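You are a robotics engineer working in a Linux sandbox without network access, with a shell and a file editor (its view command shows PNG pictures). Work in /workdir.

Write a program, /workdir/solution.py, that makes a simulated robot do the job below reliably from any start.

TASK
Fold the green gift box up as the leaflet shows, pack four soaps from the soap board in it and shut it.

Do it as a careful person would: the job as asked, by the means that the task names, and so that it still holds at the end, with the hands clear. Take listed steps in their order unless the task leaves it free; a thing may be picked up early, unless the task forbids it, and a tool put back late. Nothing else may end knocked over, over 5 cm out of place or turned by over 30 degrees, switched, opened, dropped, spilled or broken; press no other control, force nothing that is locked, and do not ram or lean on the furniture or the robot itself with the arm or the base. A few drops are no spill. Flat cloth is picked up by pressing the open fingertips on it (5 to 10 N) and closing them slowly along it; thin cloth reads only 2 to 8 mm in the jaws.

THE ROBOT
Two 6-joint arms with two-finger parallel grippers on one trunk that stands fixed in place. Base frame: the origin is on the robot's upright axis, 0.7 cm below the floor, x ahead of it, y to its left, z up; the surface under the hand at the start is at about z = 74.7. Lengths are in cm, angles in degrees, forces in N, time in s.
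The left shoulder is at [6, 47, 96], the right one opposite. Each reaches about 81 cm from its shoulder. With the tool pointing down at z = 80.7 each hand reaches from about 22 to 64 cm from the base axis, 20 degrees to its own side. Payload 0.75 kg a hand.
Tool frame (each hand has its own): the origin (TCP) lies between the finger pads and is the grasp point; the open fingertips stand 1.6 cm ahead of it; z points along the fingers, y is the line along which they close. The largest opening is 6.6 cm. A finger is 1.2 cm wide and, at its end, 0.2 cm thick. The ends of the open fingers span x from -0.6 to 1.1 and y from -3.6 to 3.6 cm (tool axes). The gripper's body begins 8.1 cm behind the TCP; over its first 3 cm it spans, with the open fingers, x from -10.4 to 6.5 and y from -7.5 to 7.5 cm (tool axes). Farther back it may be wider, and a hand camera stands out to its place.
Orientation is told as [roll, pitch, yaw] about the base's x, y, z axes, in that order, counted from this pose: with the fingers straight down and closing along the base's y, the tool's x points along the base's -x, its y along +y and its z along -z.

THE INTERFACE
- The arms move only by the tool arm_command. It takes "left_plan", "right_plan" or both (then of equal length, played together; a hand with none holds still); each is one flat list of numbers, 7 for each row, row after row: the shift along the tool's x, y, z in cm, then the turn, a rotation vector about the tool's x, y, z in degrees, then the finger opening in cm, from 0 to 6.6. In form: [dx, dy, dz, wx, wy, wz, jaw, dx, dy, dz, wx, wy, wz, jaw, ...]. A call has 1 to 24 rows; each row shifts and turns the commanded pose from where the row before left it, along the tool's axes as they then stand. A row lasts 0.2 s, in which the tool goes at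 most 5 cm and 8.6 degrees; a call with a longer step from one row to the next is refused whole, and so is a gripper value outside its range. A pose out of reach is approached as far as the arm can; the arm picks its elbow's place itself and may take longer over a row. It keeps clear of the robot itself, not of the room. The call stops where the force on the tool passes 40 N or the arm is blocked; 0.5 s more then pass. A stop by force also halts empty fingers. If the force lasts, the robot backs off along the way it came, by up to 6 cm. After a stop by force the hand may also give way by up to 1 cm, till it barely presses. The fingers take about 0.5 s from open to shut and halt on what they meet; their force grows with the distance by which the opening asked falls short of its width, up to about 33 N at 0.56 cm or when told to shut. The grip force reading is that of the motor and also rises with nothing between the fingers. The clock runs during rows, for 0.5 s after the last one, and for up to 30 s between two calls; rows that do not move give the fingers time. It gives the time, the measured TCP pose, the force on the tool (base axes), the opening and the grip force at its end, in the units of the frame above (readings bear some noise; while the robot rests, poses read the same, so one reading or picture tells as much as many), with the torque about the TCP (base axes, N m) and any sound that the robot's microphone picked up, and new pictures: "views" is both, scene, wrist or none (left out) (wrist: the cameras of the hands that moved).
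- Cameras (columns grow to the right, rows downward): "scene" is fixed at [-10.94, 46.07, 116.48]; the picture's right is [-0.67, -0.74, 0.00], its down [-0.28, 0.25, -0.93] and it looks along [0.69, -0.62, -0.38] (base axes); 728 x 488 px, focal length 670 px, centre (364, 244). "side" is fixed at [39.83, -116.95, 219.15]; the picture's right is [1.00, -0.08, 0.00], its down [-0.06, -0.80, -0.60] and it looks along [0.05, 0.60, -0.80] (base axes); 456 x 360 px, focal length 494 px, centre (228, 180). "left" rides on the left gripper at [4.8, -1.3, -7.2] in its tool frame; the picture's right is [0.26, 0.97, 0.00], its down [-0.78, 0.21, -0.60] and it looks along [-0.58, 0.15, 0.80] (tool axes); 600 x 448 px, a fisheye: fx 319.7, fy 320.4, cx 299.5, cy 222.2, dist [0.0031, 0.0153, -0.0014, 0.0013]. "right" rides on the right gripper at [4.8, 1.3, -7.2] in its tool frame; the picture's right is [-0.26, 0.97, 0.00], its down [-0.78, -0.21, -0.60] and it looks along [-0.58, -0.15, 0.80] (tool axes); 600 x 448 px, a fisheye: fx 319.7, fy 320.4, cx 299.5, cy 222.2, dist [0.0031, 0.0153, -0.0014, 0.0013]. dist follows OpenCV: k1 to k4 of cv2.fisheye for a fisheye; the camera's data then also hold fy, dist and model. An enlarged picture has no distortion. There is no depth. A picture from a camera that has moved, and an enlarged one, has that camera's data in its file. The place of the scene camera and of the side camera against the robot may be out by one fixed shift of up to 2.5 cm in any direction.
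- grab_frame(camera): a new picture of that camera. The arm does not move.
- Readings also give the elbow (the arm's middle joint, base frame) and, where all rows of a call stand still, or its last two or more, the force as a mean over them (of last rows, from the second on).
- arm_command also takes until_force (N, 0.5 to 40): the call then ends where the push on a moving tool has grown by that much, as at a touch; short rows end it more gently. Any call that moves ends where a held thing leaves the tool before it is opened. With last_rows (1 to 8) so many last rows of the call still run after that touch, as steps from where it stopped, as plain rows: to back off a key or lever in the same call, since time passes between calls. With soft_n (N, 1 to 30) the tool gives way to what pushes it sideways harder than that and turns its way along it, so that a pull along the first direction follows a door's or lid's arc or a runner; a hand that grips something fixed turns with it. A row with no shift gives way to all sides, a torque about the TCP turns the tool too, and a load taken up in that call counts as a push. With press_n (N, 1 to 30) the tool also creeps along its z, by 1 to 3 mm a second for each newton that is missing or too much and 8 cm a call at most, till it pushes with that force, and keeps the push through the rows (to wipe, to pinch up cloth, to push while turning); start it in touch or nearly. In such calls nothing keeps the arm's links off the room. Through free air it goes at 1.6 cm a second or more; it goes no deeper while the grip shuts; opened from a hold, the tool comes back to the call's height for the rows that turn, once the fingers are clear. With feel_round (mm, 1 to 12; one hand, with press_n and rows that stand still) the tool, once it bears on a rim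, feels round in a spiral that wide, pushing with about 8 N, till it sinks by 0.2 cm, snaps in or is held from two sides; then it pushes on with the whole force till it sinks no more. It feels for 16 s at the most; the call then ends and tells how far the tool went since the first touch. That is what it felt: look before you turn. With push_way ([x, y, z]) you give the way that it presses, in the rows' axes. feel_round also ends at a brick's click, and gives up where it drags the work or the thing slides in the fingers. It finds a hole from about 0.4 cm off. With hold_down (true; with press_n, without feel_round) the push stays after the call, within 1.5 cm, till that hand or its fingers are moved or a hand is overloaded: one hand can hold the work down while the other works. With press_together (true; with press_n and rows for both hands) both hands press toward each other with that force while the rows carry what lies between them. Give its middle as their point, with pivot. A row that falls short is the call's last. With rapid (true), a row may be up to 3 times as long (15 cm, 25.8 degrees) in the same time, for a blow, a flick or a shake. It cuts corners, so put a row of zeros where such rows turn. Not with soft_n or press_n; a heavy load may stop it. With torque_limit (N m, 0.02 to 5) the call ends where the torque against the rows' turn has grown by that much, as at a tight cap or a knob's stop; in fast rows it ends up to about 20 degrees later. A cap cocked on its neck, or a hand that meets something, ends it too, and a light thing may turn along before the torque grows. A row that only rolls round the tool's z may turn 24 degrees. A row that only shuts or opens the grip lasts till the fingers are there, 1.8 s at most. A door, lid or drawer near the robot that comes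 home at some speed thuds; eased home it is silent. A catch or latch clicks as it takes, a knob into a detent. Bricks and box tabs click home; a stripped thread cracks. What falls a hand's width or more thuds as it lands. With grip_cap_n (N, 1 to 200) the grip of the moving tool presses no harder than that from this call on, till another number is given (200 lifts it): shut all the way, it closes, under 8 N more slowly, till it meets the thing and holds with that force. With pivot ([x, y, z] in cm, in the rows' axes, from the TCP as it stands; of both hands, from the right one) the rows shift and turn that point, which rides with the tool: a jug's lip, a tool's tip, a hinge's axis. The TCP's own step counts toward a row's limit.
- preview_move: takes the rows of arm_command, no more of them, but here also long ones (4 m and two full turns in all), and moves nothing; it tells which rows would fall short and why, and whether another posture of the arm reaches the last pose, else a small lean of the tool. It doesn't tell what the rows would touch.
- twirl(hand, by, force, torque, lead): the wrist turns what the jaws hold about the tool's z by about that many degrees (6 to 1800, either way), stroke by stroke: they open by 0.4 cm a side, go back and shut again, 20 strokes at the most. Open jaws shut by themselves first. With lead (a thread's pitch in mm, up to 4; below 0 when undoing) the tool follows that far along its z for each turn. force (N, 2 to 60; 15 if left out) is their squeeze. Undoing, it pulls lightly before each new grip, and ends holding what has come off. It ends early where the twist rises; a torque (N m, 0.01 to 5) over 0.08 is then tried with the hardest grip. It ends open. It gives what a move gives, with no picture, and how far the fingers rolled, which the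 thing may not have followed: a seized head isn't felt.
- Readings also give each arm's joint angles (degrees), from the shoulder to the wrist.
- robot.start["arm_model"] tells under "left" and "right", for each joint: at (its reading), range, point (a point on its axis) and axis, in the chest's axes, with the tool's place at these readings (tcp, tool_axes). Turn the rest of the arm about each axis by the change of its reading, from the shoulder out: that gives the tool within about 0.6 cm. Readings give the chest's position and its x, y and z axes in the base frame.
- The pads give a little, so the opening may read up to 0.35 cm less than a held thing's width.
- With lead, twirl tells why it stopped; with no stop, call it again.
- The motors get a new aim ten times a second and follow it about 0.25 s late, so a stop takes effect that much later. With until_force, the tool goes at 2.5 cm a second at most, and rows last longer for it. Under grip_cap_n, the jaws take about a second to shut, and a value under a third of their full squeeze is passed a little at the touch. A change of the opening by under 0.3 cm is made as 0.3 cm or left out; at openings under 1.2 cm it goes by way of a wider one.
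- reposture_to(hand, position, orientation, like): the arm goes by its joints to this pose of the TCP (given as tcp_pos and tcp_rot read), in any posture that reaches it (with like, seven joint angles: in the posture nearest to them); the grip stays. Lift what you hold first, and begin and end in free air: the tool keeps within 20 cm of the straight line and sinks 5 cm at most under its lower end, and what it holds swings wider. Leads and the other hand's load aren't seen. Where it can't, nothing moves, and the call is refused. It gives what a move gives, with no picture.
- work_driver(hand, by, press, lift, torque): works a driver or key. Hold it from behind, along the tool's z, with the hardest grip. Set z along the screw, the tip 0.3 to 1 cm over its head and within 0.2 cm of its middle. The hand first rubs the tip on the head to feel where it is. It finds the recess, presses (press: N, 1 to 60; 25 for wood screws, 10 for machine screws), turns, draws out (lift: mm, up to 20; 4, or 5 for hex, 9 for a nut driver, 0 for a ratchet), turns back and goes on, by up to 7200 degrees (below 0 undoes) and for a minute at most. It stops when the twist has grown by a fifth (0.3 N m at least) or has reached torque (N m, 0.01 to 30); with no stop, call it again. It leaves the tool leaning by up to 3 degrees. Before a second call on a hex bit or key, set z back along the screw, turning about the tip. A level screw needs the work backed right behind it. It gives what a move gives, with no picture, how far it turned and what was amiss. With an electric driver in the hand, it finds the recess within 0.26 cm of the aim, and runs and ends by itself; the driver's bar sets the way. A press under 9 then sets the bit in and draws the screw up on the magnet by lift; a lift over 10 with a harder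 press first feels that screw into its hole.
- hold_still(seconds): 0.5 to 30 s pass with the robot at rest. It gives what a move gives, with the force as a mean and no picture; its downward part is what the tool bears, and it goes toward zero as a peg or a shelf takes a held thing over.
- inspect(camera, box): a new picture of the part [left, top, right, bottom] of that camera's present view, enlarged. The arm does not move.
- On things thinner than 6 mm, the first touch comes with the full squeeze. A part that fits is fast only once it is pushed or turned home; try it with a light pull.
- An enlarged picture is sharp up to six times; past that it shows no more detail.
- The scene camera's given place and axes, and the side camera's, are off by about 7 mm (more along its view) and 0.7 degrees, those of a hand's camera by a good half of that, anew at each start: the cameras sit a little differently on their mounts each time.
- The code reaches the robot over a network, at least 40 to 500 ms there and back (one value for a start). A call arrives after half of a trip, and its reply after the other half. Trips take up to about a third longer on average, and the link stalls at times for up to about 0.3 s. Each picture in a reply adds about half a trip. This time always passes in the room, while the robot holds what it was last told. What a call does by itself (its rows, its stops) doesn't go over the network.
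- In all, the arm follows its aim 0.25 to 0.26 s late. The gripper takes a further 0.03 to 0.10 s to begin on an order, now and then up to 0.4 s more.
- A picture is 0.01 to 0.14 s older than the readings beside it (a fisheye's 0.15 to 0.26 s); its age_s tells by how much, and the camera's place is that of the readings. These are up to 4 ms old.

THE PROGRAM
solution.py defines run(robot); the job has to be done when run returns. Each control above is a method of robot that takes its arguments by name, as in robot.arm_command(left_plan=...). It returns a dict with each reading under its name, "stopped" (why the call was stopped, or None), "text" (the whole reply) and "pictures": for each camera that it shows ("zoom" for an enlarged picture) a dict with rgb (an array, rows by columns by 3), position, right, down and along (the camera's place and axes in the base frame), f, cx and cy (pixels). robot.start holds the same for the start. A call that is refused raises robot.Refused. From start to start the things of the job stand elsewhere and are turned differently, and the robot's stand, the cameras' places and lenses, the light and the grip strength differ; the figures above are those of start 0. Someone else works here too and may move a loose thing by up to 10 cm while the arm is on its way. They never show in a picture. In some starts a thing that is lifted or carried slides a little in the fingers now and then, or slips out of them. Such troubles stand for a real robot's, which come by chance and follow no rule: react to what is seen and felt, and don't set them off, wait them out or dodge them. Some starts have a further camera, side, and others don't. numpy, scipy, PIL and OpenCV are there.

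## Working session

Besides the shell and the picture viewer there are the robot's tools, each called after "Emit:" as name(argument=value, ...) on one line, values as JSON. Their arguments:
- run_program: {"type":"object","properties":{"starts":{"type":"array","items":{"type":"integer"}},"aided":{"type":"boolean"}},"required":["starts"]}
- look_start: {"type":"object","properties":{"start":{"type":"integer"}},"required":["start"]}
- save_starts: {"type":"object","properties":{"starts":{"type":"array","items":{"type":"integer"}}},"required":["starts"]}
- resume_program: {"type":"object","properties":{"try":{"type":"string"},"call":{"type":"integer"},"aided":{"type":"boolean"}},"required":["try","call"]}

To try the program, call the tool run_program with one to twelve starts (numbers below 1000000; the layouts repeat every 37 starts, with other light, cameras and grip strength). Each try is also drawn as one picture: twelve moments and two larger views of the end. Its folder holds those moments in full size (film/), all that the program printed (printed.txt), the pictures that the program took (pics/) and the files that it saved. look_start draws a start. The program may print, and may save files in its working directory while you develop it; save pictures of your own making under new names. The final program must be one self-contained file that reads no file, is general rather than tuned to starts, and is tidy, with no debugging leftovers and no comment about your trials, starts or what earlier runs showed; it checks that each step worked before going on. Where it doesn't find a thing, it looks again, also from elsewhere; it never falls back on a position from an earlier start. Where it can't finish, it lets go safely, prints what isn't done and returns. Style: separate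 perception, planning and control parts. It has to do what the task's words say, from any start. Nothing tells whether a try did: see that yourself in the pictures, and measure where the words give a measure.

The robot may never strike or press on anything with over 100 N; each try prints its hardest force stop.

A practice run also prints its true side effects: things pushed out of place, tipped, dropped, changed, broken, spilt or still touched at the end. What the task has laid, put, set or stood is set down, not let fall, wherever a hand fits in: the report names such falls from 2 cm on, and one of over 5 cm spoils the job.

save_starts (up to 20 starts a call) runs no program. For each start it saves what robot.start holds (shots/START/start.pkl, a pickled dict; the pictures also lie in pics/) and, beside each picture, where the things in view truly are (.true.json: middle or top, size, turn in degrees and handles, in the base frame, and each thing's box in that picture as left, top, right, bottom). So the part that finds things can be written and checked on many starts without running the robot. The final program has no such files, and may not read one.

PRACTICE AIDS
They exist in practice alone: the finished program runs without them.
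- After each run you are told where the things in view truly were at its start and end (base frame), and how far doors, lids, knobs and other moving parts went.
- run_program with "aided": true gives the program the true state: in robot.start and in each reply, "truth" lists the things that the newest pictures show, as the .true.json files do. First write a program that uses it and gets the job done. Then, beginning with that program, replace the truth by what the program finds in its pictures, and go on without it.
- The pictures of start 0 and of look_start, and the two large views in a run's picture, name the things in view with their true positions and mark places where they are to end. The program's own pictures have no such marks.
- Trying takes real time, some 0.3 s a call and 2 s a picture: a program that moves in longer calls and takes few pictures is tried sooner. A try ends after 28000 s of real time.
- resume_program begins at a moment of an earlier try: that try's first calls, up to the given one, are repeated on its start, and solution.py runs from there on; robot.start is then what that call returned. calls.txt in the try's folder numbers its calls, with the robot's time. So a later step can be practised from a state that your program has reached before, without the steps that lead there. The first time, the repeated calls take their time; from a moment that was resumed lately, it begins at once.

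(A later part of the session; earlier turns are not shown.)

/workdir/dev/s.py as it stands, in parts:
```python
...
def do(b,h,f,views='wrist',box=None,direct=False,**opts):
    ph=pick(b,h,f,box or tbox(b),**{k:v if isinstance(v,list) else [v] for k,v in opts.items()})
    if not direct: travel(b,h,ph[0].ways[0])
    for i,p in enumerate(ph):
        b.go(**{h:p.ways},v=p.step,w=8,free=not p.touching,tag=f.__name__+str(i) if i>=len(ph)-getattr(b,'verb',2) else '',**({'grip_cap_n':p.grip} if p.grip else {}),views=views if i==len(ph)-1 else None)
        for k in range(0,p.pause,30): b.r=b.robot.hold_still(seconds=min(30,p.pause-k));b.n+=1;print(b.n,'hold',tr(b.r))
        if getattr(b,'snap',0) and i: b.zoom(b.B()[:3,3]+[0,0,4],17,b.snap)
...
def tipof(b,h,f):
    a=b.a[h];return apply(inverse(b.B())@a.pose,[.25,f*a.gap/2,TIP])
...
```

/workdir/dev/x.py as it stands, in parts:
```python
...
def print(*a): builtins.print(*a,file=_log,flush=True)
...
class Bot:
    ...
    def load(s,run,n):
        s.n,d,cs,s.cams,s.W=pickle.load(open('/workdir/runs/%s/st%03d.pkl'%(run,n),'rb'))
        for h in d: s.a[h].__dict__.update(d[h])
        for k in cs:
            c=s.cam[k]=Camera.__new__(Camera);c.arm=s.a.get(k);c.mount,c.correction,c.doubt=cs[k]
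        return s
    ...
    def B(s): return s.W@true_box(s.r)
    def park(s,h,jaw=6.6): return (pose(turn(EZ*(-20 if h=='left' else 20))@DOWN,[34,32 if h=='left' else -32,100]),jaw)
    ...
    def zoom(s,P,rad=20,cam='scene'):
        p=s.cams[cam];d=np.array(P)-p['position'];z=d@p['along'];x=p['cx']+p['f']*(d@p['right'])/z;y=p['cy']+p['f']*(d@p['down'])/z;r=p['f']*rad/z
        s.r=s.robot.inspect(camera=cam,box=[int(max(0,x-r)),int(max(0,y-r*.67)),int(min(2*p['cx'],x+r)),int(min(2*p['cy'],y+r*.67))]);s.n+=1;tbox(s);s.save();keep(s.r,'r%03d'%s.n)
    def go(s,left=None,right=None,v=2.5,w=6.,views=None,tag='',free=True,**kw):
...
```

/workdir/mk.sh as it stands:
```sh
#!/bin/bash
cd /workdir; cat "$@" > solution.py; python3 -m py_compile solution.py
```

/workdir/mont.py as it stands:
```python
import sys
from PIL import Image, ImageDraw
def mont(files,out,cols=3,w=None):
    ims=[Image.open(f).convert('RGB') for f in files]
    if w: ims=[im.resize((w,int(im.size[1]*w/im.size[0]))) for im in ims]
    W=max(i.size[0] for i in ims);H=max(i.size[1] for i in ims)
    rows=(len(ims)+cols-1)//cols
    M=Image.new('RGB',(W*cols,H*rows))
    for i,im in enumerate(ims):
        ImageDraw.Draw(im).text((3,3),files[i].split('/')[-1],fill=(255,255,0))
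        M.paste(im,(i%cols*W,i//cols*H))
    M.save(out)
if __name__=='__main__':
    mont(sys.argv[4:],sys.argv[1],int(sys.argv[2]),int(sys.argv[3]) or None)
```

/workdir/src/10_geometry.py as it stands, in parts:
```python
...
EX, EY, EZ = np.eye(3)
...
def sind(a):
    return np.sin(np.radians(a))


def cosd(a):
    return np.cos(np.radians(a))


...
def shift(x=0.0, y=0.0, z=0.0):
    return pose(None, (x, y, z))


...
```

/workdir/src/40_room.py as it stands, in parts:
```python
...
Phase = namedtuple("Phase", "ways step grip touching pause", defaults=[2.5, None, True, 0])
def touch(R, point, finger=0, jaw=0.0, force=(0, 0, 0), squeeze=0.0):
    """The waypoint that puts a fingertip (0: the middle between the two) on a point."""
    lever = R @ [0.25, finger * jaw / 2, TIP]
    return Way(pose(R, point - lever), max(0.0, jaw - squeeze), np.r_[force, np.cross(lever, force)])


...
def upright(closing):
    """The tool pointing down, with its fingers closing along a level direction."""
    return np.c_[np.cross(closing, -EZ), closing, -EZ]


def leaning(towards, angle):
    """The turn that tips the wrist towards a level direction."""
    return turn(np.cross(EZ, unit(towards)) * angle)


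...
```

```bash
cd /workdir && cat dev/x.py dev/s.py dev/e.py
```

```text
import pickle,builtins
np.set_printoptions(precision=2,suppress=True,linewidth=200)
_log=open('log.txt','w')
def print(*a): builtins.print(*a,file=_log,flush=True)
def keep(r,name): pickle.dump(r,open(name+'.pkl','wb'))
def tr(r):
    o=[]
    for t in r.get('truth',[]):
        if t['name']=='green gift box': o.insert(0,f"box{t['centre']} {t['yaw']%360-180} t{t['tilt']}")
        elif 'now' in t: o.append(''.join(w[0] for w in t['name'].split()[3:]).ljust(2,'_')+'=%d'%t['now'])
    new=[x for x in o[:1]+sorted(o[1:]) if _last.get(x[:3])!=x];_last.update({x[:3]:x for x in o});return ' '.join(new)
_last={}
def true_box(r):
    th={t['name'][15:]:t for t in r['truth'] if t['name'].startswith('green')}
    M={'back wall':(0,-8.16),'right side':(-9.65,0),'left side':(9.65,0),'front wall':(0,8.15)}
    A=np.array([M[k] for k in M if k in th]+[(0,0)]);Bq=np.array([th[k]['pivot'][:2] for k in M if k in th]+[th['']['centre'][:2]])
    a=A-A.mean(0);b=Bq-Bq.mean(0);an=atand((a[:,0]*b[:,1]-a[:,1]*b[:,0]).sum(),(a*b).sum())
    return flat_pose(*(Bq.mean(0)-turn(EZ*an)[:2,:2]@A.mean(0)),an,(np.mean(th['']['foot_top_z'])+th['']['centre'][2])/2)
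class Bot:
    def __init__(s,robot):
        s.robot=robot;s.r=robot.start;s.n=0
        s.a={h:Arm(s.r,h) for h in HANDS}
        s.cam={k:Camera(p,s.a.get(k)) for k,p in s.r['pictures'].items()};s.cams={k:{a:b for a,b in p.items() if a!='rgb'} for k,p in s.r['pictures'].items()};s.W=np.eye(4)
    def save(s):
        pickle.dump((s.n,{h:{k:v for k,v in a.__dict__.items() if k!='kin'} for h,a in s.a.items()},{k:(c.mount,c.correction,c.doubt) for k,c in s.cam.items()},s.cams,s.W),open('st%03d.pkl'%s.n,'wb'))
    def load(s,run,n):
        s.n,d,cs,s.cams,s.W=pickle.load(open('/workdir/runs/%s/st%03d.pkl'%(run,n),'rb'))
        for h in d: s.a[h].__dict__.update(d[h])
        for k in cs:
            c=s.cam[k]=Camera.__new__(Camera);c.arm=s.a.get(k);c.mount,c.correction,c.doubt=cs[k]
        return s
    def views(s): return [View(s.cam[k],p) for k,p in s.r['pictures'].items()]
    def B(s): return s.W@true_box(s.r)
    def park(s,h,jaw=6.6): return (pose(turn(EZ*(-20 if h=='left' else 20))@DOWN,[34,32 if h=='left' else -32,100]),jaw)
    def calibrate(s):
        V=s.views();box,sc=search_box(V,Box(np.eye(4)),[42,0,74.2],45,np.arange(0,360,4.));rng=np.random.default_rng(0);s.quiet=1
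        for h,o in (('right','left'),('left','right')):
            s.go(**{o:s.park(o)});a=s.a[h];qs=[]
            while len(qs)<10:
                q=rng.uniform([-90,-20,20,-50,25,-120],[90,60,120,50,110,120]);T,e,w,_=a.kin.links(q);C=T@s.cam[h].mount
                d=(box.frame[2,3]-C[2,3])/C[2,2];p=apply(inverse(box.frame),C[:3,3]+d*C[:3,2]);t=apply(inverse(box.frame),T[:3,3])
                if 15<d<35 and abs(p[0])<10 and -25<p[1]<15 and t[2]>9 and t[0]<8 and w[0]<box.frame[0,3]+8 and T[0,3]>28 and w[0]>22 and w[2]>95 and T[2,2]<-.55: qs.append(q)
            for q in sorted(qs,key=lambda q:q[5]):
                q0=a.aim+a.offset
                s.go(**{h:[(a.kin.forward(q0+(q-q0)*k),6.6) for k in (.25,.5,.75,1,1,1)]},views='wrist');V+=s.views()
        s.go(left=s.park('left'))
        box,dbt,n=fit_box(V,box,calibrate=True,reaches=(50,40,30,20,12,8,4,3,3));s.W=box.frame@inverse(true_box(s.r));s.quiet=0
        print('CAL',s.n,n,box.frame[:3,3]-true_box(s.r)[:3,3],yaw_of(s.W),s.cam['left'].correction,s.cam['right'].correction);s.save()
    def zoom(s,P,rad=20,cam='scene'):
        p=s.cams[cam];d=np.array(P)-p['position'];z=d@p['along'];x=p['cx']+p['f']*(d@p['right'])/z;y=p['cy']+p['f']*(d@p['down'])/z;r=p['f']*rad/z
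        s.r=s.robot.inspect(camera=cam,box=[int(max(0,x-r)),int(max(0,y-r*.67)),int(min(2*p['cx'],x+r)),int(min(2*p['cy'],y+r*.67))]);s.n+=1;tbox(s);s.save();keep(s.r,'r%03d'%s.n)
    def go(s,left=None,right=None,v=2.5,w=6.,views=None,tag='',free=True,**kw):
        paths={h:p if isinstance(p,list) else [p] for h,p in (('left',left),('right',right)) if p is not None}
        rows={h:[] for h in paths}
        for i in range(max(map(len,paths.values()))):
            n=1
            for h,p in paths.items():
                d,a=separation(s.a[h].goal,p[min(i,len(p)-1)][0]);n=max(n,int(np.ceil(d/v)),int(np.ceil(a/w)))
            for h,p in paths.items():
                T,j,*f=p[min(i,len(p)-1)];a=s.a[h];A=a.goal;j0=a.jaw;f=f[0] if f else np.zeros(6);f0=getattr(a,'f',np.zeros(6));a.f=f
                for k in range(1,n+1): rows[h].append(a.row(a.kin.solve(blend(A,T,k/n)),j0+(j-j0)*k/n,f0+(f-f0)*k/n))
        N=len(next(iter(rows.values())))
        for i in range(0,N,24):
            args={h+'_plan':[x for r in rows[h][i:i+24] for x in r] for h in rows}
            if views and i+24>=N: args['views']=views
            s.r=s.robot.arm_command(**args,**kw); s.n+=1
            odd=[l for l in s.r['text'].split('\n') if not l.startswith(('left_','right_','chest','clock','truth','stops so far')) and 'joints allow' not in l and 'picture' not in l]
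            if odd: print('  !!',[l[:200] for l in odd])
            if s.r['stopped']: break
        for h in HANDS: s.a[h].read(s.r)
        for h in rows:
            a=s.a[h]
            if tag or not getattr(s,'quiet',0): print(s.n,tag,h[0],'e',(a.pose[:3,3]-a.goal[:3,3]).round(1),'F',a.force.round().astype(int),'gap',a.gap,s.r[h+'_finger_force'],tr(s.r))
            if s.r['stopped'] or 'out of reach' in s.r['text']: a.resynchronise()
            elif free: a.learn()
        tbox(s);s.save()
        if views: keep(s.r,'r%03d'%s.n)
        if 'out of reach' in s.r['text'] and not getattr(s,'lax',0): raise SystemExit
        return s.r
def tipat(R,p,side=0,jaw=0.): return (pose(R,np.array(p)-R@[.25,side*jaw/2,1.6]),jaw)
def setup4(robot):
    b=Bot(robot); b.a['right'].offset=np.array([-0.69,0.08,-0.3,1.37,2.28,-2.47])
    b.cams=pickle.load(open('/workdir/shots/4/start.pkl','rb'))['pictures']
    return b,shift(-.58,.18,.14)@true_box(robot.start)
def tool(lean_dir,lean,yaw):
    "wrist leans toward heading lean_dir by lean; yaw: heading of tool -x"
    return turn(np.cross(EZ,[cosd(lean_dir),sind(lean_dir),0])*lean)@turn(EZ*yaw)@DOWN
def ang(r,n):
    return ([t['now'] for t in r['truth'] if t['name']=='green gift box '+n]+[0])[0]

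def at(R,p,side=0,jaw=0.,F=(0,0,0)):
    lever=R@[.25,side*jaw/2,1.6];return pose(R,np.array(p)-lever),jaw,np.r_[F,np.cross(lever,F)]
NAMES={('side',-1):'right side',('side',1):'left side',('wing',-1):'right lid wing',('wing',1):'left lid wing','flap':'lid flap','inner':'inner wall','top':'wall top','front':'front wall','back':'back wall','lid':'lid'}
for s_ in (-1,1):
    for t_ in (-1,1): NAMES['ear',s_,t_]=('left' if s_>0 else 'right')+(' front' if t_>0 else ' back')+' ear'
def tbox(b):
    d={t['name'][15:]:t['now'] for t in b.r['truth'] if 'now' in t};f=b.cams.setdefault('folds',{});f.update({k:d[v] for k,v in NAMES.items() if v in d});return Box(b.B(),f)
def ready(b,h,Rs,p):
    a=b.a[h];return min(Rs,key=lambda R:abs(a.kin.solve(pose(R,p))[5]))
def drag(b,x,y,yaw,h='right',p=(0,-5)):
    a=b.a[h];B=b.B();G=flat_pose(x,y,yaw,B[2,3]);d=unit(G[:3,3]-B[:3,3])
    Q=lambda B,dz=0,F=(0,0,0):at(B[:3,:3]@DOWN,apply(B,[*p,.1+dz]),0,6.6,F)
    b.go(**{h:[(shift(0,0,6)@a.goal,6.6),Q(B,10),Q(B,1.2)]})
    b.go(**{h:[Q(B),Q(B,0,-10*EZ),Q(B,0,-10*EZ+3*d),Q(G,0,-10*EZ+3*d),Q(G,0,-10*EZ+3*d),Q(G,0,-10*EZ),Q(G,0,-10*EZ),Q(G,8)]},v=1,tag='drag')
def pick(b,h,f,box,**opts):
    a=b.a[h];room=Room(box.frame[2,3]-.15,[]);best=None;pts=box.placed(np.eye(4)).surface(1.2)
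    for vals in product(*opts.values()):
        k=dict(zip(opts,vals));cost,ph=f(box.placed(np.eye(4)),**k);W=[w for p in ph for w in p.ways]
        P=box.frame@np.array([w.pose for w in W]);sp=room.spare(a.kin,P,np.array([w.jaw for w in W])).min()
        if np.abs(np.diff(a.kin.postures(P)[0],axis=0)).max()>150: sp=-9
        if best and min(sp,2)-cost<=best[0]: continue
        sp=min(sp,3*min(hand_distance(w.pose,w.jaw,pts,False) for w in W));sc=min(sp,2)-cost
        if not best or sc>best[0]: best=sc,sp,k,ph
    print('PICK',f.__name__,round(best[1],1),*best[2].values())
    if best[1]<0: raise SystemExit
    return [p._replace(ways=[moved(box.frame,w) for w in p.ways]) for p in best[3]]
def travel(b,h,w,top=13):
    a=b.a[h];z=b.B()[2,3]+top;A=shift(z=max(0,z-a.goal[2,3]))@a.goal;B=shift(z=max(0,z-w.pose[2,3]))@w.pose
    q0,q1=a.kin.solve(A),a.kin.solve(B);n=int(max(abs(q1-q0).max()/7,separation(A,B)[0]/4))+1;ws=[]
    for k in np.linspace(0,1,n+1):
        T=a.kin.forward(q0+(q1-q0)*k);ws.append((shift(z=max(0,z-T[2,3]))@T,a.jaw+(w.jaw-a.jaw)*k))
    b.go(**{h:ws+[w]},v=4,w=8)
def do(b,h,f,views='wrist',box=None,direct=False,**opts):
    ph=pick(b,h,f,box or tbox(b),**{k:v if isinstance(v,list) else [v] for k,v in opts.items()})
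    if not direct: travel(b,h,ph[0].ways[0])
    for i,p in enumerate(ph):
        b.go(**{h:p.ways},v=p.step,w=8,free=not p.touching,tag=f.__name__+str(i) if i>=len(ph)-getattr(b,'verb',2) else '',**({'grip_cap_n':p.grip} if p.grip else {}),views=views if i==len(ph)-1 else None)
        for k in range(0,p.pause,30): b.r=b.robot.hold_still(seconds=min(30,p.pause-k));b.n+=1;print(b.n,'hold',tr(b.r))
        if getattr(b,'snap',0) and i: b.zoom(b.B()[:3,3]+[0,0,4],17,b.snap)
def lift(box,name,flip,along=0,lean=0,width=None,top=172,hold=0):
    p=PANELS[name];w=width or ((p.corners-p.pivot[:2])@p.outward[:2]).max();th=box.folds[name]+(box.folds['inner'] if name=='top' else 0)
    n=p.outward;H=p.pivot+p.axis*along+[0,0,.1];first=th<5;R0=turn(n*lean)@upright(flip*n)
    d0=6.3-w*cosd(th);d=min(d0+(.5 if th>55 else 0),.3 if name=='inner' else w-.6);t0,t1,P,cap=(-2.4,32,22,9) if first else (-1,44,12,5)
    h=w*sind(th-t0)-d*sind(t0);rel=lambda t:np.degrees(np.arcsin(min(1,(h+d*sind(t))/w)));gap=lambda t:min(6.6,w*cosd(rel(t))+d*cosd(t))
    Q=lambda t,j,dz=0,f=0,sq=0,d=d:touch(turn(p.axis*t)@R0,H-n*d+EZ*(dz+.6*abs(sind(lean))),-flip,j,-EZ*f,sq)
    if th>40: t0=1
    ph=[Phase([Q(t0,6.6,9,d=min(d,d0-.5*(th>25))),Q(t0,6.6,max(1.2,h-1.5),d=min(d,d0-.5*(th>25))),Q(t0,6.6,.9)],touching=False),Phase([Q(t0,6.6),Q(t0,6.6,0,P)])]
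    if th<40:
        ph+=[Phase([Q(t0,gap(t0),0,P),Q(t0,gap(t0),0,P,.8)],grip=cap),Phase([Q(t,gap(t),0,P,1) for t in np.linspace(t0,t1,8)[1:]])]
    else: ph+=[Phase([Q(t,min(6.6,gap(t)+.2),0,P) for t in np.linspace(t0,t1,8)],grip=8)]
    if rel(t1)>48 and top>135:
        e=180-min(top,132+np.degrees(np.arcsin(.7*d/w)));g=(d*sind(e)-.15)/sind(t1+e)
        ph+=[Phase([Q(t1,g+.8,0,8),Q(t1,g,0,8),Q(t1,g,0,8)],.3,20,pause=hold)]
    ph+=[Phase([Q(t1,min(6.6,gap(t1)+.4),0,6),Q(t1-15,6.6,0,6),Q(5,6.6,0,6),Q(5,6.6,.3)],.5),Phase([Q(5,6.6,7,d=d-.3)])]
    return abs(lean)/20+abs(along)/10,ph
def pin(box,p,lean,head,spin=0,P=12,jaw=0):
    R=leaning([cosd(head),sind(head),0],lean)@turn(EZ*(head+spin))@DOWN;Q=lambda dz,f=0:touch(R,np.add(p,[0,0,.25+dz]),0,jaw,-EZ*f)
    return lean/100,[Phase([Q(9),Q(1.5)],touching=False),Phase([Q(0),Q(0,P)])]
def up(b,h,dz=8,j=None,**k):
    a=b.a[h];j=a.jaw if j is None else j;b.go(**{h:[(a.goal,j),(shift(0,0,dz)@a.goal,j)]},**k)
def ear(box,s,t,flip,lean=0,top=140,up=88):
    name=('ear',s,t);t0=box.folds[name];s0=box.folds['side',s]
    def Q(th,j):
        z=-s*EX;y=flip*EZ;T=box.folded({name:th,('side',s):max(s0,min(up,s0+(th-t0)/3))}).poses[name];R=box.folded({name:th,('side',s):max(s0,min(up,s0+14+(th-t0)/3))}).poses[name][:3,:3]
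        return touch(R@turn(EZ*lean*s*t)@np.c_[np.cross(y,z),y,z],apply(T,[s*12.6,t*11.3,0]),0,j)
    o=Q(75,2.5)
    return abs(lean)/20,[Phase([withdrawn(Q(t0,3),7),Q(t0,3)],touching=False),Phase([Q(t0,0)],grip=15),Phase([Q(th,0) for th in np.linspace(t0,top,int((top-t0)/7))],pause=6),Phase([Q(th,0) for th in np.linspace(top,75,9)]+[o,o,withdrawn(o,7)])]
def unfold(box,name,flip,to,along=0,lean=0):
    p=PANELS[name];t0=box.folds[name]
    def Q(th,j): 
        return touch(turn(p.axis*(max(th,t0+18)-90))@turn(p.outward*lean)@upright(flip*p.outward),apply(box.folded({name:th}).poses[name],p.pivot+p.axis*along+p.outward*3.3),0,j)
    o=Q(85,2.5)
    return abs(lean)/20,[Phase([withdrawn(Q(t0,3),7),Q(t0,3)],touching=False),Phase([Q(t0,0)],grip=15),Phase([Q(th,0) for th in np.linspace(t0,to,int((to-t0)/7))]),Phase([Q(th,0) for th in np.linspace(to,85,7)]+[o,o,withdrawn(o,7)])]
FL=[1,-1];LE=[0,-15,15,-30,30]
def fold(b,name,goal,**k):
    for i in range(6):
        do(b,'right',lift,name=name,flip=FL,lean=LE,**k)
        f=tbox(b).folds
        if f[name]+(f['inner'] if name=='top' else 0)>goal: return
def roll(box,flip,lean=42,side=0,u=-5,start=None,end=80):
    R=leaning(EY,lean)@turn(EY*-side)@upright(flip*EY)
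    Q=lambda v,z,j=0:touch(R,np.array([u,v,z]),-flip,j)
    beta=box.folds['top']+box.folds['inner'];v0=13.67+6.3*cosd(beta)+1
    arc=[Q(FRONT_Y+r*cosd(e),r*sind(e),j) for r,e,j in zip(np.linspace(7.4,8.2,12),np.linspace(8,113,12),[0,0,0,0,0,1,2,3,4,5,5.5,5.5])]
    over=[Q(FRONT_Y-3.7*sind(a),WALL+.2+3.7*cosd(a),(3.7*sind(a)+.3)/cosd(lean)) for a in np.linspace(start or 70,end,4)]
    if start: return 0,[Phase(over,1)]
    return side/20,[Phase([Q(v0+1,9),Q(v0,1)],touching=False),Phase(arc[:4],1),Phase(arc[4:8],1),Phase(arc[8:],1),Phase(over,1)]
def tuck(box,flip,part,lean=0,side=0,u=5,a0=105):
    def Q(a,dz=0,ex=0,sq=0):
        l=lean*(180-a)/(180-a0);R=leaning(EY,l)@turn(EY*-side)@upright(flip*EY);v=7.34-4.1*sind(a)
        return touch(R,np.array([u,v,WALL+.15+4.1*cosd(a)+dz]),-flip,min(6.6,(8.3-v)/cosd(l)+ex),squeeze=sq)
    o=Q(180);o=o._replace(jaw=3)
    if part==0: return abs(side)/20,[Phase([Q(a0,8,1.5),Q(a0,1.5,1.5)],touching=False),Phase([Q(a0,0,1.5),Q(a0+12,0,1.5),Q(a0+15)],1)]
    return abs(side)/20,[Phase([Q(a) for a in np.linspace(a0+15,160,5)],.6,40),Phase([Q(170),Q(180),Q(180,sq=1),Q(180,sq=1)],.6),Phase([o,o,raised(o,8)])]
def straddle(box,s,flip,v=-3.5,lean=0,P=18):
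    n=s*EX;R=turn(EY*-s*6)@leaning(-EY,lean)@upright(flip*n);d=2.6
    Q=lambda j,dz=0,f=0,sq=0:touch(R,n*(SIDE_X-d)+[0,v,.1+dz+.6*sind(abs(lean))],-flip,j,-EZ*f,sq)
    return abs(lean)/20,[Phase([Q(5.5,9),Q(5.5,1.2)],touching=False),Phase([Q(5.5),Q(5.5,0,P)]),Phase([Q(d+.15,0,P),Q(d+.15,0,P,.6),Q(d+.15,0,P,.6)],.3,5)]
def tipof(b,h,f):
    a=b.a[h];return apply(inverse(b.B())@a.pose,[.25,f*a.gap/2,TIP])
def over(box,flip,lean=42,u=-6,a0=65,a1=120,c=8.7):
    R=leaning(EY,lean)@upright(flip*EY)
    Q=lambda a:touch(R,np.array([u,c-3.7*sind(a),6.1+3.7*cosd(a)]),-flip,(8.6-c+3.7*sind(a))/cosd(lean),-EZ*min(10,(a-60)/3))
    return 0,[Phase([Q(a) for a in np.linspace(a0,a1,4)],.6)]
def tuck2(box,flip,a,lean,u=5,dz=0,F=12,sq=0,ex=0):
    R=leaning(EY,lean)@upright(flip*EY);v=7.6-4.4*sind(a)
    return 0,[Phase([touch(R,np.array([u,v,6+4.4*cosd(a)+dz]),-flip,min(6.6,(8.35-v)/cosd(lean)+ex),-EZ*F*sind(a),sq)]*2,.5,40)]
def run(robot):
    b=Bot(robot).load('033_start4',253);b.quiet=1;b.verb=1
    for a in (65,85,105): do(b,'left',over,flip=1,a0=a,a1=a+15,direct=True,views=None);print(tipof(b,'left',-1))
    up(b,'right',10,tag='up');box=tbox(b)
    T=lambda **k:(do(b,'right',tuck2,flip=-1,box=box,views=None,**k),print(tipof(b,'right',1)))
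    T(a=115,lean=15,dz=2,F=0,ex=1.5);T(a=115,lean=15,ex=1,direct=True);T(a=125,lean=15,direct=True);b.zoom(b.B()[:3,3]+[0,4,4],15)
    a=b.a['left'];b.go(left=[(a.goal,a.jaw),(a.goal@shift(z=-10),6),b.park('left')],tag='away')
    for a in (135,145,155,165): T(a=a,lean=(180-a)/4,direct=True)
    T(a=178,lean=0,sq=1,direct=True);T(a=178,lean=0,sq=1,direct=True)
    b.zoom(b.B()[:3,3],15);a=b.a['right'];b.go(right=[(a.goal,4),(a.goal,4),(shift(z=8)@a.goal,4)],tag='end');b.zoom(b.B()[:3,3],15)
```

```bash
cd /workdir && cat src/30_vision.py; cat m.sh l.sh z.sh dev/dry.py dev/load.py; ls runs | tail -8; cat runs/036_start4/log.txt
```

```text
# ======================================================================================
# Perception: cameras
# ======================================================================================

class Camera:
    """A camera's mount, with the corrections that calibration has found.

    The first six corrections shift and turn the camera on its mount; the last six are
    the offsets of the joint encoders of the arm that carries it.
    """

    def __init__(self, picture, arm=None):
        axes = np.array([picture[k] for k in ("right", "down", "along")]).T
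        given = pose(Rotation.from_matrix(axes).as_matrix(), picture["position"])
        self.arm = arm
        self.mount = inverse(arm.reading) @ given if arm else given
        self.correction = np.zeros(12)
        self.doubt = np.array([0.3] * 6 + [0.7, 0.5, 0.5, 2.5, 2.5, 2.5] if arm else [1.5] * 3 + [0.6] * 9)

    def on_mount(self):
        return self.mount @ pose(turn(self.correction[3:6]), self.correction[:3])

    def correct(self, correction):
        self.correction = correction
        if self.arm:
            self.arm.offset = correction[6:]


class View:
    """One picture, with the lens and the place from which it was taken."""

    def __init__(self, camera, picture):
        self.camera = camera
        self.joints = camera.arm.joints.copy() if camera.arm else None
        self.focal = np.array([picture["f"], picture.get("fy", picture["f"])])
        self.size = np.array(picture["rgb"].shape[1::-1])
        self.dist = picture["dist"] if picture.get("model") == "fisheye" else None
        self.centre = np.array([picture["cx"], picture["cy"]]) - (0.5 if self.dist is None else 0)
        self.rgb = cv2.GaussianBlur(np.asarray(picture["rgb"], np.float32), (0, 0), 0.8)

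    @property
    def pose(self):
        arm = self.camera.arm
        return (arm.kin.forward(self.joints + arm.offset) if arm else np.eye(4)) @ self.camera.on_mount()

    def _radius(self, angle):
        return angle * np.polyval([*self.dist[::-1], 1], angle ** 2)

    def project(self, points):
        local = apply(inverse(self.pose), points)
        if self.dist is None:
            return self.centre + self.focal * local[..., :2] / np.maximum(local[..., 2:], 1e-3)
        angle = np.arctan2(length(local[..., :2]), local[..., 2])
        return self.centre + self.focal * unit(local[..., :2]) * self._radius(angle)[..., None]

    def shows(self, pixels, margin=2):
        inside = ((pixels > margin) & (pixels < self.size - 1 - margin)).all(-1)
        return inside & (length((pixels - self.centre) / self.focal) < 1.08)

    def colours(self, pixels):
        flat = np.asarray(pixels, np.float32).reshape(-1, 2)
        grid = np.resize(flat, (len(flat) // 1024 + 1, 1024, 2))
        found = cv2.remap(self.rgb, grid, None, cv2.INTER_LINEAR).reshape(-1, 3)[:len(flat)]
        return found.reshape(*pixels.shape[:-1], 3) * self.shows(pixels)[..., None]

    def sensitivity(self, points, slopes):
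        """How measures with these slopes at these points change with the camera's corrections."""
        T = self.pose
        columns = np.zeros((len(points), 12))
        columns[:, :3] = slopes @ T[:3, :3]
        columns[:, 3:6] = np.radians(np.cross(points - T[:3, 3], slopes)) @ T[:3, :3]
        if self.camera.arm:
            kin, q = self.camera.arm.kin, self.joints + self.camera.arm.offset
            levers = np.radians(np.cross(points - kin.forward(q)[:3, 3], slopes))
            columns[:, 6:] = np.c_[slopes, levers] @ kin.jacobian(q)
        return -columns


def is_green(rgb):
    r, g, b = np.moveaxis(rgb, -1, 0)
    return (g - r > 0.1 * (g + r + 30)) & (g - b > 0.04 * (g + b))


def is_dark(rgb):
    """The robot's own parts, or nothing seen."""
    return (rgb.max(-1) < 75) & ~is_green(rgb)


# ======================================================================================
# Perception: the box
# ======================================================================================

def search_box(views, box, centre, span, turns):
    """The place within a span of a centre at which the box covers most green, and its score."""
    points = box.placed(np.eye(4)).surface(2.5)
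    levels, level_of = np.unique(np.round(points[:, 2] / 1.5), return_inverse=True)
    extent = int(span + 38)
    cells = np.arange(-extent, extent + 1.0)
    grid = np.stack(np.meshgrid(cells + centre[0], cells + centre[1], levels * 1.5 + centre[2], indexing="ij"), -1)
    votes, seen = np.zeros(grid.shape[:3]), np.full(grid.shape[:3], 0.3)
    for view in views:
        rgb = view.colours(view.project(grid))
        votes += np.where(is_green(rgb), 1.0, -1.0) * ~is_dark(rgb)
        seen += ~is_dark(rgb)
    votes /= seen
    steps = np.arange(-int(span), int(span) + 1) + extent
    best = -np.inf, None
    for yaw in turns:
        offsets = np.round(points @ turn(EZ * yaw).T).astype(int)
        score = sum(votes[steps[0] + x:steps[-1] + x + 1, steps[0] + y:steps[-1] + y + 1, level]
                    for (x, y, _), level in zip(offsets, level_of)) / len(points)
        i, j = np.unravel_index(score.argmax(), score.shape)
        if score[i, j] > best[0]:
            best = score[i, j], flat_pose(*grid[steps[i], steps[j], 0, :2], yaw, centre[2])
    return box.placed(best[1]), best[0]


RIMS = {name: panel.rim(0.5) for name, panel in PANELS.items()}
RIM_CREASES = np.vstack([np.tile([c in lineage(name) for c in CREASES], (len(RIMS[name][0]), 1)) for name in PANELS])


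def find_steps(view, pixels, ways, reach):
    """How far along each way from each pixel the green ends, where it clearly does."""
    along = np.arange(-reach - 2.5, reach + 2.6, 0.5)
    rgb = view.colours(pixels[:, None] + ways[:, None] * along[:, None])
    green, tint = is_green(rgb), rgb[..., 1] - rgb[..., 0]
    beyond = rgb[:, 10:]
    plain = ~green[:, 10:] & (~is_dark(beyond) | (beyond[..., 0] > 1.35 * beyond[..., 2] + 3))
    drop = (tint[:, 4:-6] - tint[:, 6:-4]) * (green[:, :-10] & plain)
    along = along[5:-5]
    peak = np.clip((drop * (1 - 0.5 * np.abs(along) / reach)).argmax(1), 1, len(along) - 2)
    before, at, after = (drop[np.arange(len(peak)), peak + k] for k in (-1, 0, 1))
    found = (at > 3) & (at >= np.maximum(before, after)) & (np.minimum(before, after) > 0)
    return along[peak] + 0.25 * (before - after) / np.minimum(before - 2 * at + after, -1e-6), found


def edge_equations(view, box, reach):
    """Misses of the box's edges in a view (pixels), and their change with box and camera."""
    eye = view.pose[:3, 3]
    points, outward, tangents = [], [], []
    for name, T in box.poses.items():
        places, normals = RIMS[name]
        face = np.sign((eye - T[:3, 3]) @ T[:3, 2]) * CARD / 2
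        points.append(apply(T, np.c_[places, np.full(len(places), face)]))
        outward.append(normals @ T[:3, :2].T)
        tangents.append(np.cross(T[:3, 2], outward[-1]))
    points, outward, tangents = np.vstack(points), np.vstack(outward), np.vstack(tangents)
    pixels = view.project(points)
    motion = np.stack([view.project(points + 0.01 * e) - pixels for e in np.eye(3)], -1) / 0.01
    ways = unit(np.einsum("nij,nj->ni", motion, tangents))[:, ::-1] * [1, -1]
    slopes = np.einsum("ni,nij->nj", ways, motion)
    facing = (slopes * outward).sum(1)
    ways, slopes = ways * np.sign(facing)[:, None], slopes * np.sign(facing)[:, None]
    misses, found = find_steps(view, pixels, ways, reach)
    found &= view.shows(pixels) & (np.abs(facing) > 1.5) & ~box.hides(points, eye)
    points, slopes = points[found], slopes[found]
    pivots = [(box.frame[:3, 3], EZ)] + [(apply(box.poses[c], PANELS[c].pivot), box.poses[c][:3, :3] @ PANELS[c].axis)
                                         for c in CREASES]
    turning = np.radians(np.array([np.cross(points - pivot, slopes) @ axis for pivot, axis in pivots]).T)
    turning[:, 1:] *= RIM_CREASES[found]
    return misses[found], np.c_[slopes, turning], view.sensitivity(points, slopes)


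def fit_box(views, box, loose=None, calibrate=False, reaches=(40, 25, 14, 8, 4, 3)):
    """Fit the box's edges to the views.

    loose tells by how many degrees each crease may be off. With calibrate, the table's
    height and the cameras' corrections are fitted as well. Gives the box, the doubt that
    is left (x, y, z, yaw, creases) and the number of edge points that agree with it.
    """
    cameras = list({id(v.camera): v.camera for v in views}.values())
    first = np.r_[box.frame[:3, 3], yaw_of(box.frame), [box.folds[c] for c in CREASES]]
    doubt = np.r_[3, 3, 1.0 if calibrate else 1e-3, 10, [(loose or {}).get(c, 1e-3) for c in CREASES]]
    count = len(first)
    state = np.r_[first, np.ravel([c.correction if calibrate else np.zeros(12) for c in cameras])]
    first = np.r_[first, np.zeros(12 * len(cameras))]
    doubt = np.r_[doubt, np.ravel([c.doubt * (1 if calibrate else 0.05) for c in cameras])]
    for reach in reaches:
        normal, pull, support = np.diag(doubt ** -2.0), (first - state) / doubt ** 2, 0
        for view in views:
            scale = reach if view.camera.arm else max(2.5, reach / 2)
            misses, by_box, by_camera = edge_equations(view, box, scale)
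            own = count + 12 * cameras.index(view.camera) + np.arange(12)
            if not calibrate:
                misses = misses - by_camera @ state[own]
            J = np.zeros((len(misses), len(state)))
            J[:, :count], J[:, own] = by_box, by_camera
            weights = 1 / (1 + (4 * misses / scale) ** 2) ** 1.5 / (0.3 * scale) ** 2
            normal += J.T @ (J * weights[:, None])
            pull += J.T @ (misses * weights)
            support += int((np.abs(misses) < 1.5).sum())
        state = state + np.linalg.solve(normal, pull)
        box = Box(flat_pose(*state[:2], state[3], state[2]), dict(zip(CREASES, state[4:count])))
        if calibrate:
            for camera, correction in zip(cameras, state[count:].reshape(-1, 12)):
                camera.correct(correction)
    return box, np.sqrt(np.diag(np.linalg.inv(normal)))[:count], support


#!/bin/bash
cd /workdir; ./mk.sh src/10* src/20* src/30* src/40* src/50* dev/x.py dev/s.py dev/e.py
#!/bin/bash
cd /workdir; D=$(ls -d runs/* | tail -1); echo $D; sed 's/\[ */[/g; s/  */ /g; s/\b0\././g' $D/log.txt | cut -c1-${1:-200}; tail -5 $D/printed.txt
#!/bin/bash
# log + montage of zooms of last run
cd /workdir; ./l.sh 220; D=$(ls -d runs/* | tail -1); python3 mont.py pics/m.png ${1:-3} ${2:-520} $(ls $D/pics/*zoom*.png)
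# dry run of solution.py against a fake robot: dry.py run call
import sys,pickle,os,glob
os.makedirs('/tmp/dry',exist_ok=True);os.chdir('/tmp/dry')
r=pickle.load(open('/workdir/runs/%s/r%03d.pkl'%(sys.argv[1],int(sys.argv[2])),'rb'));r['arm_model']=pickle.load(open('/workdir/shots/4/start.pkl','rb'))['arm_model']
exec(open('/workdir/solution.py').read())
class R:
    start=r
    def __getattr__(s,k): return lambda **kw:r
Arm.learn=lambda s:0
try: run(R())
except SystemExit: builtins.print('EXIT')
builtins.print(''.join(l for l in open('log.txt') if l.startswith('PICK')))
import glob,pickle,json,sys,time
for f in sorted(glob.glob('/workdir/src/*.py')): exec(compile(open(f).read(),f,'exec'))
np.set_printoptions(precision=2,suppress=True,linewidth=200)
def draw(view,box,col=(255,0,255),S=1):
    im=np.ascontiguousarray(cv2.resize(view.rgb.astype('u1'),None,fx=S,fy=S)[...,::-1])
    for n,T in box.poses.items():
        P=apply(T,np.c_[RIMS[n][0],np.zeros(len(RIMS[n][0]))]+[0,0,np.sign((view.pose[:3,3]-T[:3,3])@T[:3,2])*.15])
        for q in view.project(P[~box.hides(P,view.pose[:3,3])]):
            if abs(q).max()<2000: cv2.circle(im,tuple(np.round((q+.5)*S-.5).astype(int).tolist()),1,col,-1)
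    return im
def sheet(ims,cols,w=500,out='/workdir/pics/m.png'):
    ims=[cv2.resize(i,(w,w*3//4),interpolation=cv2.INTER_AREA) for i in ims]
    while len(ims)%cols: ims.append(0*ims[0])
    cv2.imwrite(out,np.vstack([np.hstack(ims[i:i+cols]) for i in range(0,len(ims),cols)]))
029_start4
030_start4
031_start4
032_start4
033_start4
034_start4
035_start4
036_start4
PICK over 3.3 1 65 80
254 over0 l e [ 0.2  0.5 -0.2] F [2 0 8] gap 4.65 2.0 box[36.2, -21.8, 74.9] 2.0 t0 bw=0 fw=87 iw=75 lbe=79 lfe=89 ls=79 rbe=69 rfe=89 rs=80 wt=13
[-5.79  5.54  6.44]
PICK over 2.9 1 85 100
255 over0 l e [0.2 0.4 0. ] F [ 1  4 14] gap 4.85 3.8 fw=89 iw=95 lfe=90 ls=80 wt=11
[-5.81  5.45  5.5 ]
PICK over 2.8 1 105 120
256 over0 l e [ 0.2 -0.   0.8] F [ 1 -1 15] gap 4.25 4.4 fw=90 iw=103 lfe=91 ls=81 rfe=91 rs=81 wt=12
[-5.82  5.43  5.06]
257 up r e [0.1 0.  0.2] F [ 0  0 -5] gap 6.58 0.0 iw=106 ls=82 rs=82 wt=14
PICK tuck2 5.9 -1 115 15 2 0 1.5
261 tuck20 r e [0.3 0.3 1. ] F [ 0 -1 15] gap 6.47 0.1 box[36.1, -20.8, 74.9] 1.0 t0 iw=124 lfe=89 ls=85 rbe=70 rfe=89 rs=85 wt=19
[5.4  2.86 7.04]
PICK tuck2 5.5 -1 115 15 1
262 tuck20 r e [0.6 1.1 2.3] F [ 4  3 32] gap 5.92 0.2 box[36.3, -20.6, 75.0] 3.0 t0 iw=125 ls=86 rs=86
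[5.53 3.45 6.19]
PICK tuck2 5.5 -1 125 15
263 tuck20 r e [0.6 1.5 2.6] F [ 3  4 34] gap 4.53 0.0 box[36.4, -20.5, 75.0] 4.0 t1
[5.56 4.11 5.88]
  !! ['left hand out of reach, approached as far as the arm can: row 2 (row 2: the arm would meet the other arm; short by 3.7 cm and 2.0 degrees)']
265 away l e [ -4.2 -45.6 -22.5] F [ 5 -4 -5] gap 4.42 0.1 box[36.5, -20.5, 74.9] 4.0 t0 fw=89 iw=123 wt=15
```

```bash
cd /workdir && ls runs/036_start4 runs/036_start4/pics runs/036_start4/film; cat runs/036_start4/calls.txt | tail -15
```

```text
runs/036_start4:
calls.txt
film
film.png
log.txt
pics
printed.txt
r264.pkl
solution.py
st254.pkl
st255.pkl
st256.pkl
st257.pkl
st260.pkl
st261.pkl
st262.pkl
st263.pkl
st264.pkl
st265.pkl

runs/036_start4/film:
00_815s.png
01_815s.png
02_859s.png
03_859s.png
04_859s.png
05_906s.png
06_906s.png
07_954s.png
08_954s.png
09_954s.png
10_981s.png
11_981s.png

runs/036_start4/pics:
323_zoom.json
323_zoom.png
251 947.2 s arm_command
252 949.2 s arm_command
253 951.9 s arm_command
254 953.7 s arm_command
255 956.0 s arm_command
256 957.8 s arm_command
257 959.8 s arm_command
258 965.6 s arm_command
259 971.5 s arm_command
260 973.2 s arm_command
261 974.7 s arm_command
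262 976.7 s arm_command
263 978.2 s arm_command
264 978.9 s inspect
265 980.6 s arm_command
```

View /workdir/runs/036_start4/pics/323_zoom.png

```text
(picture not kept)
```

View /workdir/runs/036_start4/film/11_981s.png

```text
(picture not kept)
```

```bash
cd /workdir && cat >> dev/s.py <<'EOF'
def home(box,flip,a0,a1,u=-6,F=25,sq=0):
    def Q(a):
        lean=min(42,(180-a)*.7);R=leaning(EY,lean)@upright(flip*EY);v=np.interp(a,[120,180],[8.3,7.35])-3.8*sind(a)
        return touch(R,np.array([u,v,6+3.8*cosd(a)]),-flip,(8.35-v)/cosd(lean),-EZ*(5+F*sind(a)),sq)
    return 0,[Phase([Q(a) for a in [*np.linspace(a0,a1,4),a1]],.5,40)]
EOF
cat > dev/e.py <<'EOF'
def run(robot):
    b=Bot(robot).load('036_start4',257);b.quiet=1;b.verb=1
    b.go(right=b.park('right'));a=b.a['left'];f=np.r_[0,5,-10,0,0,0]
    b.go(left=[(a.goal,a.jaw,f),(shift(y=8)@a.goal,a.jaw,f),(shift(y=8)@a.goal,a.jaw,a.f)],v=1,tag='drag')
    for a in (120,132,144,156,168):
        do(b,'left',home,flip=1,a0=a,a1=a+12,sq=.3,direct=True,views=None);print(tipof(b,'left',-1))
        if a in(144,): b.zoom(b.B()[:3,3]+[0,4,4],15)
    do(b,'left',home,flip=1,a0=180,a1=180,sq=1,direct=True,views=None)
    b.zoom(b.B()[:3,3]+[0,4,4],15);a=b.a['left'];b.go(left=[(a.goal,a.jaw),(a.goal,4),(a.goal,4),(shift(z=8)@a.goal,4)],tag='end');b.zoom(b.B()[:3,3]+[0,4,4],15)
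EOF
./m.sh
```

```text
(no output)
```

Emit:
resume_program(try="036_start4", call=257, aided=true)

```text
start 4: the program ran to its end; ended at 988 s after 12 calls; force stops 0; side effects: gift box front is still touched; gift box inner is still touched; picture: runs/037_start4/film.png
truly, at the start (base frame, cm): green gift box middle [42.7, -7.5, 74.9], turned 177.0 degrees; soap middle [38.5, 33.1, 76.6], turned -148.0 degrees; green gift box inside top [42.7, -7.6, 75.1], turned 177.0 degrees; soap middle [47.3, 20.7, 76.6], turned -147.0 degrees; soap middle [42.3, 26.4, 76.6], turned -144.0 degrees; soap middle [33.5, 38.8, 76.6], turned -143.0 degrees; green gift box right front ear middle [30.9, 4.0, 74.9], turned to -0.0 degrees (shut 90.0, open 0.0); green gift box right side middle [30.3, -6.8, 74.9], turned to 0.0 degrees (shut 90.0, open 0.0); green gift box front wall middle [43.3, 3.4, 74.9], turned to -0.0 degrees (shut 90.0, open 0.0); green gift box wall top middle [43.5, 6.5, 74.9], turned to -0.0 degrees (shut 90.0, open 0.0); green gift box inner wall middle [43.7, 9.6, 74.9], turned to -0.0 degrees (shut 90.0, open 0.0); green gift box right back ear middle [29.7, -17.5, 74.9], turned to 0.0 degrees (shut 90.0, open 0.0); green gift box back wall middle [42.0, -18.4, 74.9], turned to -0.0 degrees (shut 90.0, open 0.0); green gift box left front ear middle [55.7, 2.5, 74.9], turned to -0.0 degrees (shut 90.0, open 0.0); green gift box left side middle [55.1, -8.2, 74.9], turned to 0.0 degrees (shut 90.0, open 0.0); soap board middle [40.4, 29.7, 75.2], turned -145.0 degrees
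truly, at the end (base frame, cm): green gift box middle [32.7, -6.5, 81.0], turned 179.0 degrees; soap middle [38.5, 33.1, 76.6], turned -148.0 degrees; green gift box inside top [32.7, -6.7, 81.1], turned 179.0 degrees; soap middle [47.3, 20.7, 76.6], turned -147.0 degrees; soap middle [42.3, 26.4, 76.6], turned -144.0 degrees; soap middle [33.5, 38.8, 76.6], turned -143.0 degrees; green gift box right front ear middle [27.1, 1.1, 86.3], turned to 89.4 degrees (shut 90.0, open 0.0); green gift box inner wall middle [33.9, -0.7, 85.4], turned to 102.6 degrees (shut 90.0, open 0.0); green gift box front wall middle [33.7, 1.4, 84.5], turned to 87.4 degrees (shut 90.0, open 0.0); green gift box wall top middle [34.4, 1.0, 87.4], turned to 40.9 degrees (shut 90.0, open 0.0); green gift box right side middle [23.9, -6.7, 86.1], turned to 87.6 degrees (shut 90.0, open 0.0); green gift box left front ear middle [40.3, 0.9, 82.8], turned to 89.4 degrees (shut 90.0, open 0.0); green gift box right back ear middle [26.3, -15.5, 84.6], turned to 70.6 degrees (shut 90.0, open 0.0); green gift box left side middle [42.8, -6.9, 81.2], turned to 87.6 degrees (shut 90.0, open 0.0); green gift box back wall middle [32.3, -17.4, 79.9], turned to -0.1 degrees (shut 90.0, open 0.0); green gift box left back ear middle [39.8, -15.2, 81.2], turned to 79.0 degrees (shut 90.0, open 0.0)
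truly, parts that move: green gift box right front ear turns from 90 (shut) to 0 (open) degrees: -0 at the start, -0 to 94.9 on the way, 89.4 at the end; green gift box right side turns from 90 (shut) to 0 (open) degrees: 0 at the start, 0 to 87.8 on the way, 87.6 at the end; green gift box front wall turns from 90 (shut) to 0 (open) degrees: -0 at the start, -0 to 91.1 on the way, 87.4 at the end; green gift box wall top turns from 90 (shut) to 0 (open) degrees: -0 at the start, -0 to 59 on the way, 40.9 at the end; green gift box inner wall turns from 90 (shut) to 0 (open) degrees: -0 at the start, -0 to 123 on the way, 102.6 at the end; green gift box right back ear turns from 90 (shut) to 0 (open) degrees: 0 at the start, 0 to 70.6 on the way, 70.6 at the end; green gift box back wall turns from 90 (shut) to 0 (open) degrees: -0 at the start, -1.6 to 2.7 on the way, -0.1 at the end; green gift box left front ear turns from 90 (shut) to 0 (open) degrees: -0 at the start, -0 to 90 on the way, 89.4 at the end
```

```bash
cd /workdir && ./z.sh 3 520
```

```text
runs/037_start4
259 drag l e [-.1 .2 -.9] F [4 -9 4] gap 4.25 4.0 box[35.8, -13.6, 74.9] .0 t0 bw=0 fw=89 iw=118 l_=0 lbe=79 ls=84 rbe=70 rfe=89 rs=84 wt=20
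PICK home 2.5 1 120 132 .3
 !! ['stopped in row 5 (left hand): the held thing left the tool; the commanded pose is now the measured one']
260 home0 l e [-.5 1.3 -1.6] F [-2 5 6] gap 3.33 4.4 box[35.3, -12.2, 74.9] .0 t0 iw=120 ls=86 rs=86 wt=32
[-6.05 5.33 1.67]
PICK home 3.3 1 132 144 .3
 !! ['stopped in row 8 (left hand): the held thing left the tool; the commanded pose is now the measured one']
261 home0 l e [-.7 1.2 -1.8] F [2 -5 0] gap 2.83 3.1 box[34.7, -10.8, 74.9] .0 t0 fw=90 iw=122 ls=87 rs=87 wt=36
[-6.13 5.55 1.06]
PICK home 3.4 1 144 156 .3
 !! ['stopped in row 3 (left hand): the held thing left the tool; the commanded pose is now the measured one']
262 home0 l e [-.3 .4 -1.8] F [-2 2 1] gap 2.58 1.5 box[34.4, -10.3, 75.0] .0 t0 iw=123 wt=38
[-6.04 5.82 .86]
PICK home 3.1 1 156 168 .3
 !! ['stopped in row 3 (left hand): the held thing left the tool; the commanded pose is now the measured one']
264 home0 l e [-.5 1. -2.1] F [0 -1 0] gap 1.9 5.5 box[33.9, -9.4, 75.1] -1.0 t1 bw=-1 iw=122 lfe=89 wt=46
[-6.1 6.37 .28]
PICK home 2.7 1 168 180 .3
 !! ['stopped in row 3 (left hand): the held thing left the tool; the commanded pose is now the measured one']
265 home0 l e [-.5 1. -2.4] F [1 -2 1] gap 1.15 29.1 box[33.4, -8.4, 75.1] -1.0 t1 iw=121 lfe=90 rfe=90 wt=55
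[-6.09 7.02 -.07]
PICK home 2.2 1 180 180 1
266 home0 l e [-.4 .6 -1. ] F [-2 4 0] gap .88 32.6 box[33.2, -7.6, 75.7] .0 t4 bw=2 iw=120 wt=58
268 end l e [-.1 .2 -.9] F [-1 1 -5] gap 4.05 2.5 box[32.7, -6.5, 81.0] -1.0 t16 bw=0 fw=87 iw=102 lfe=89 rfe=89 wt=40
```

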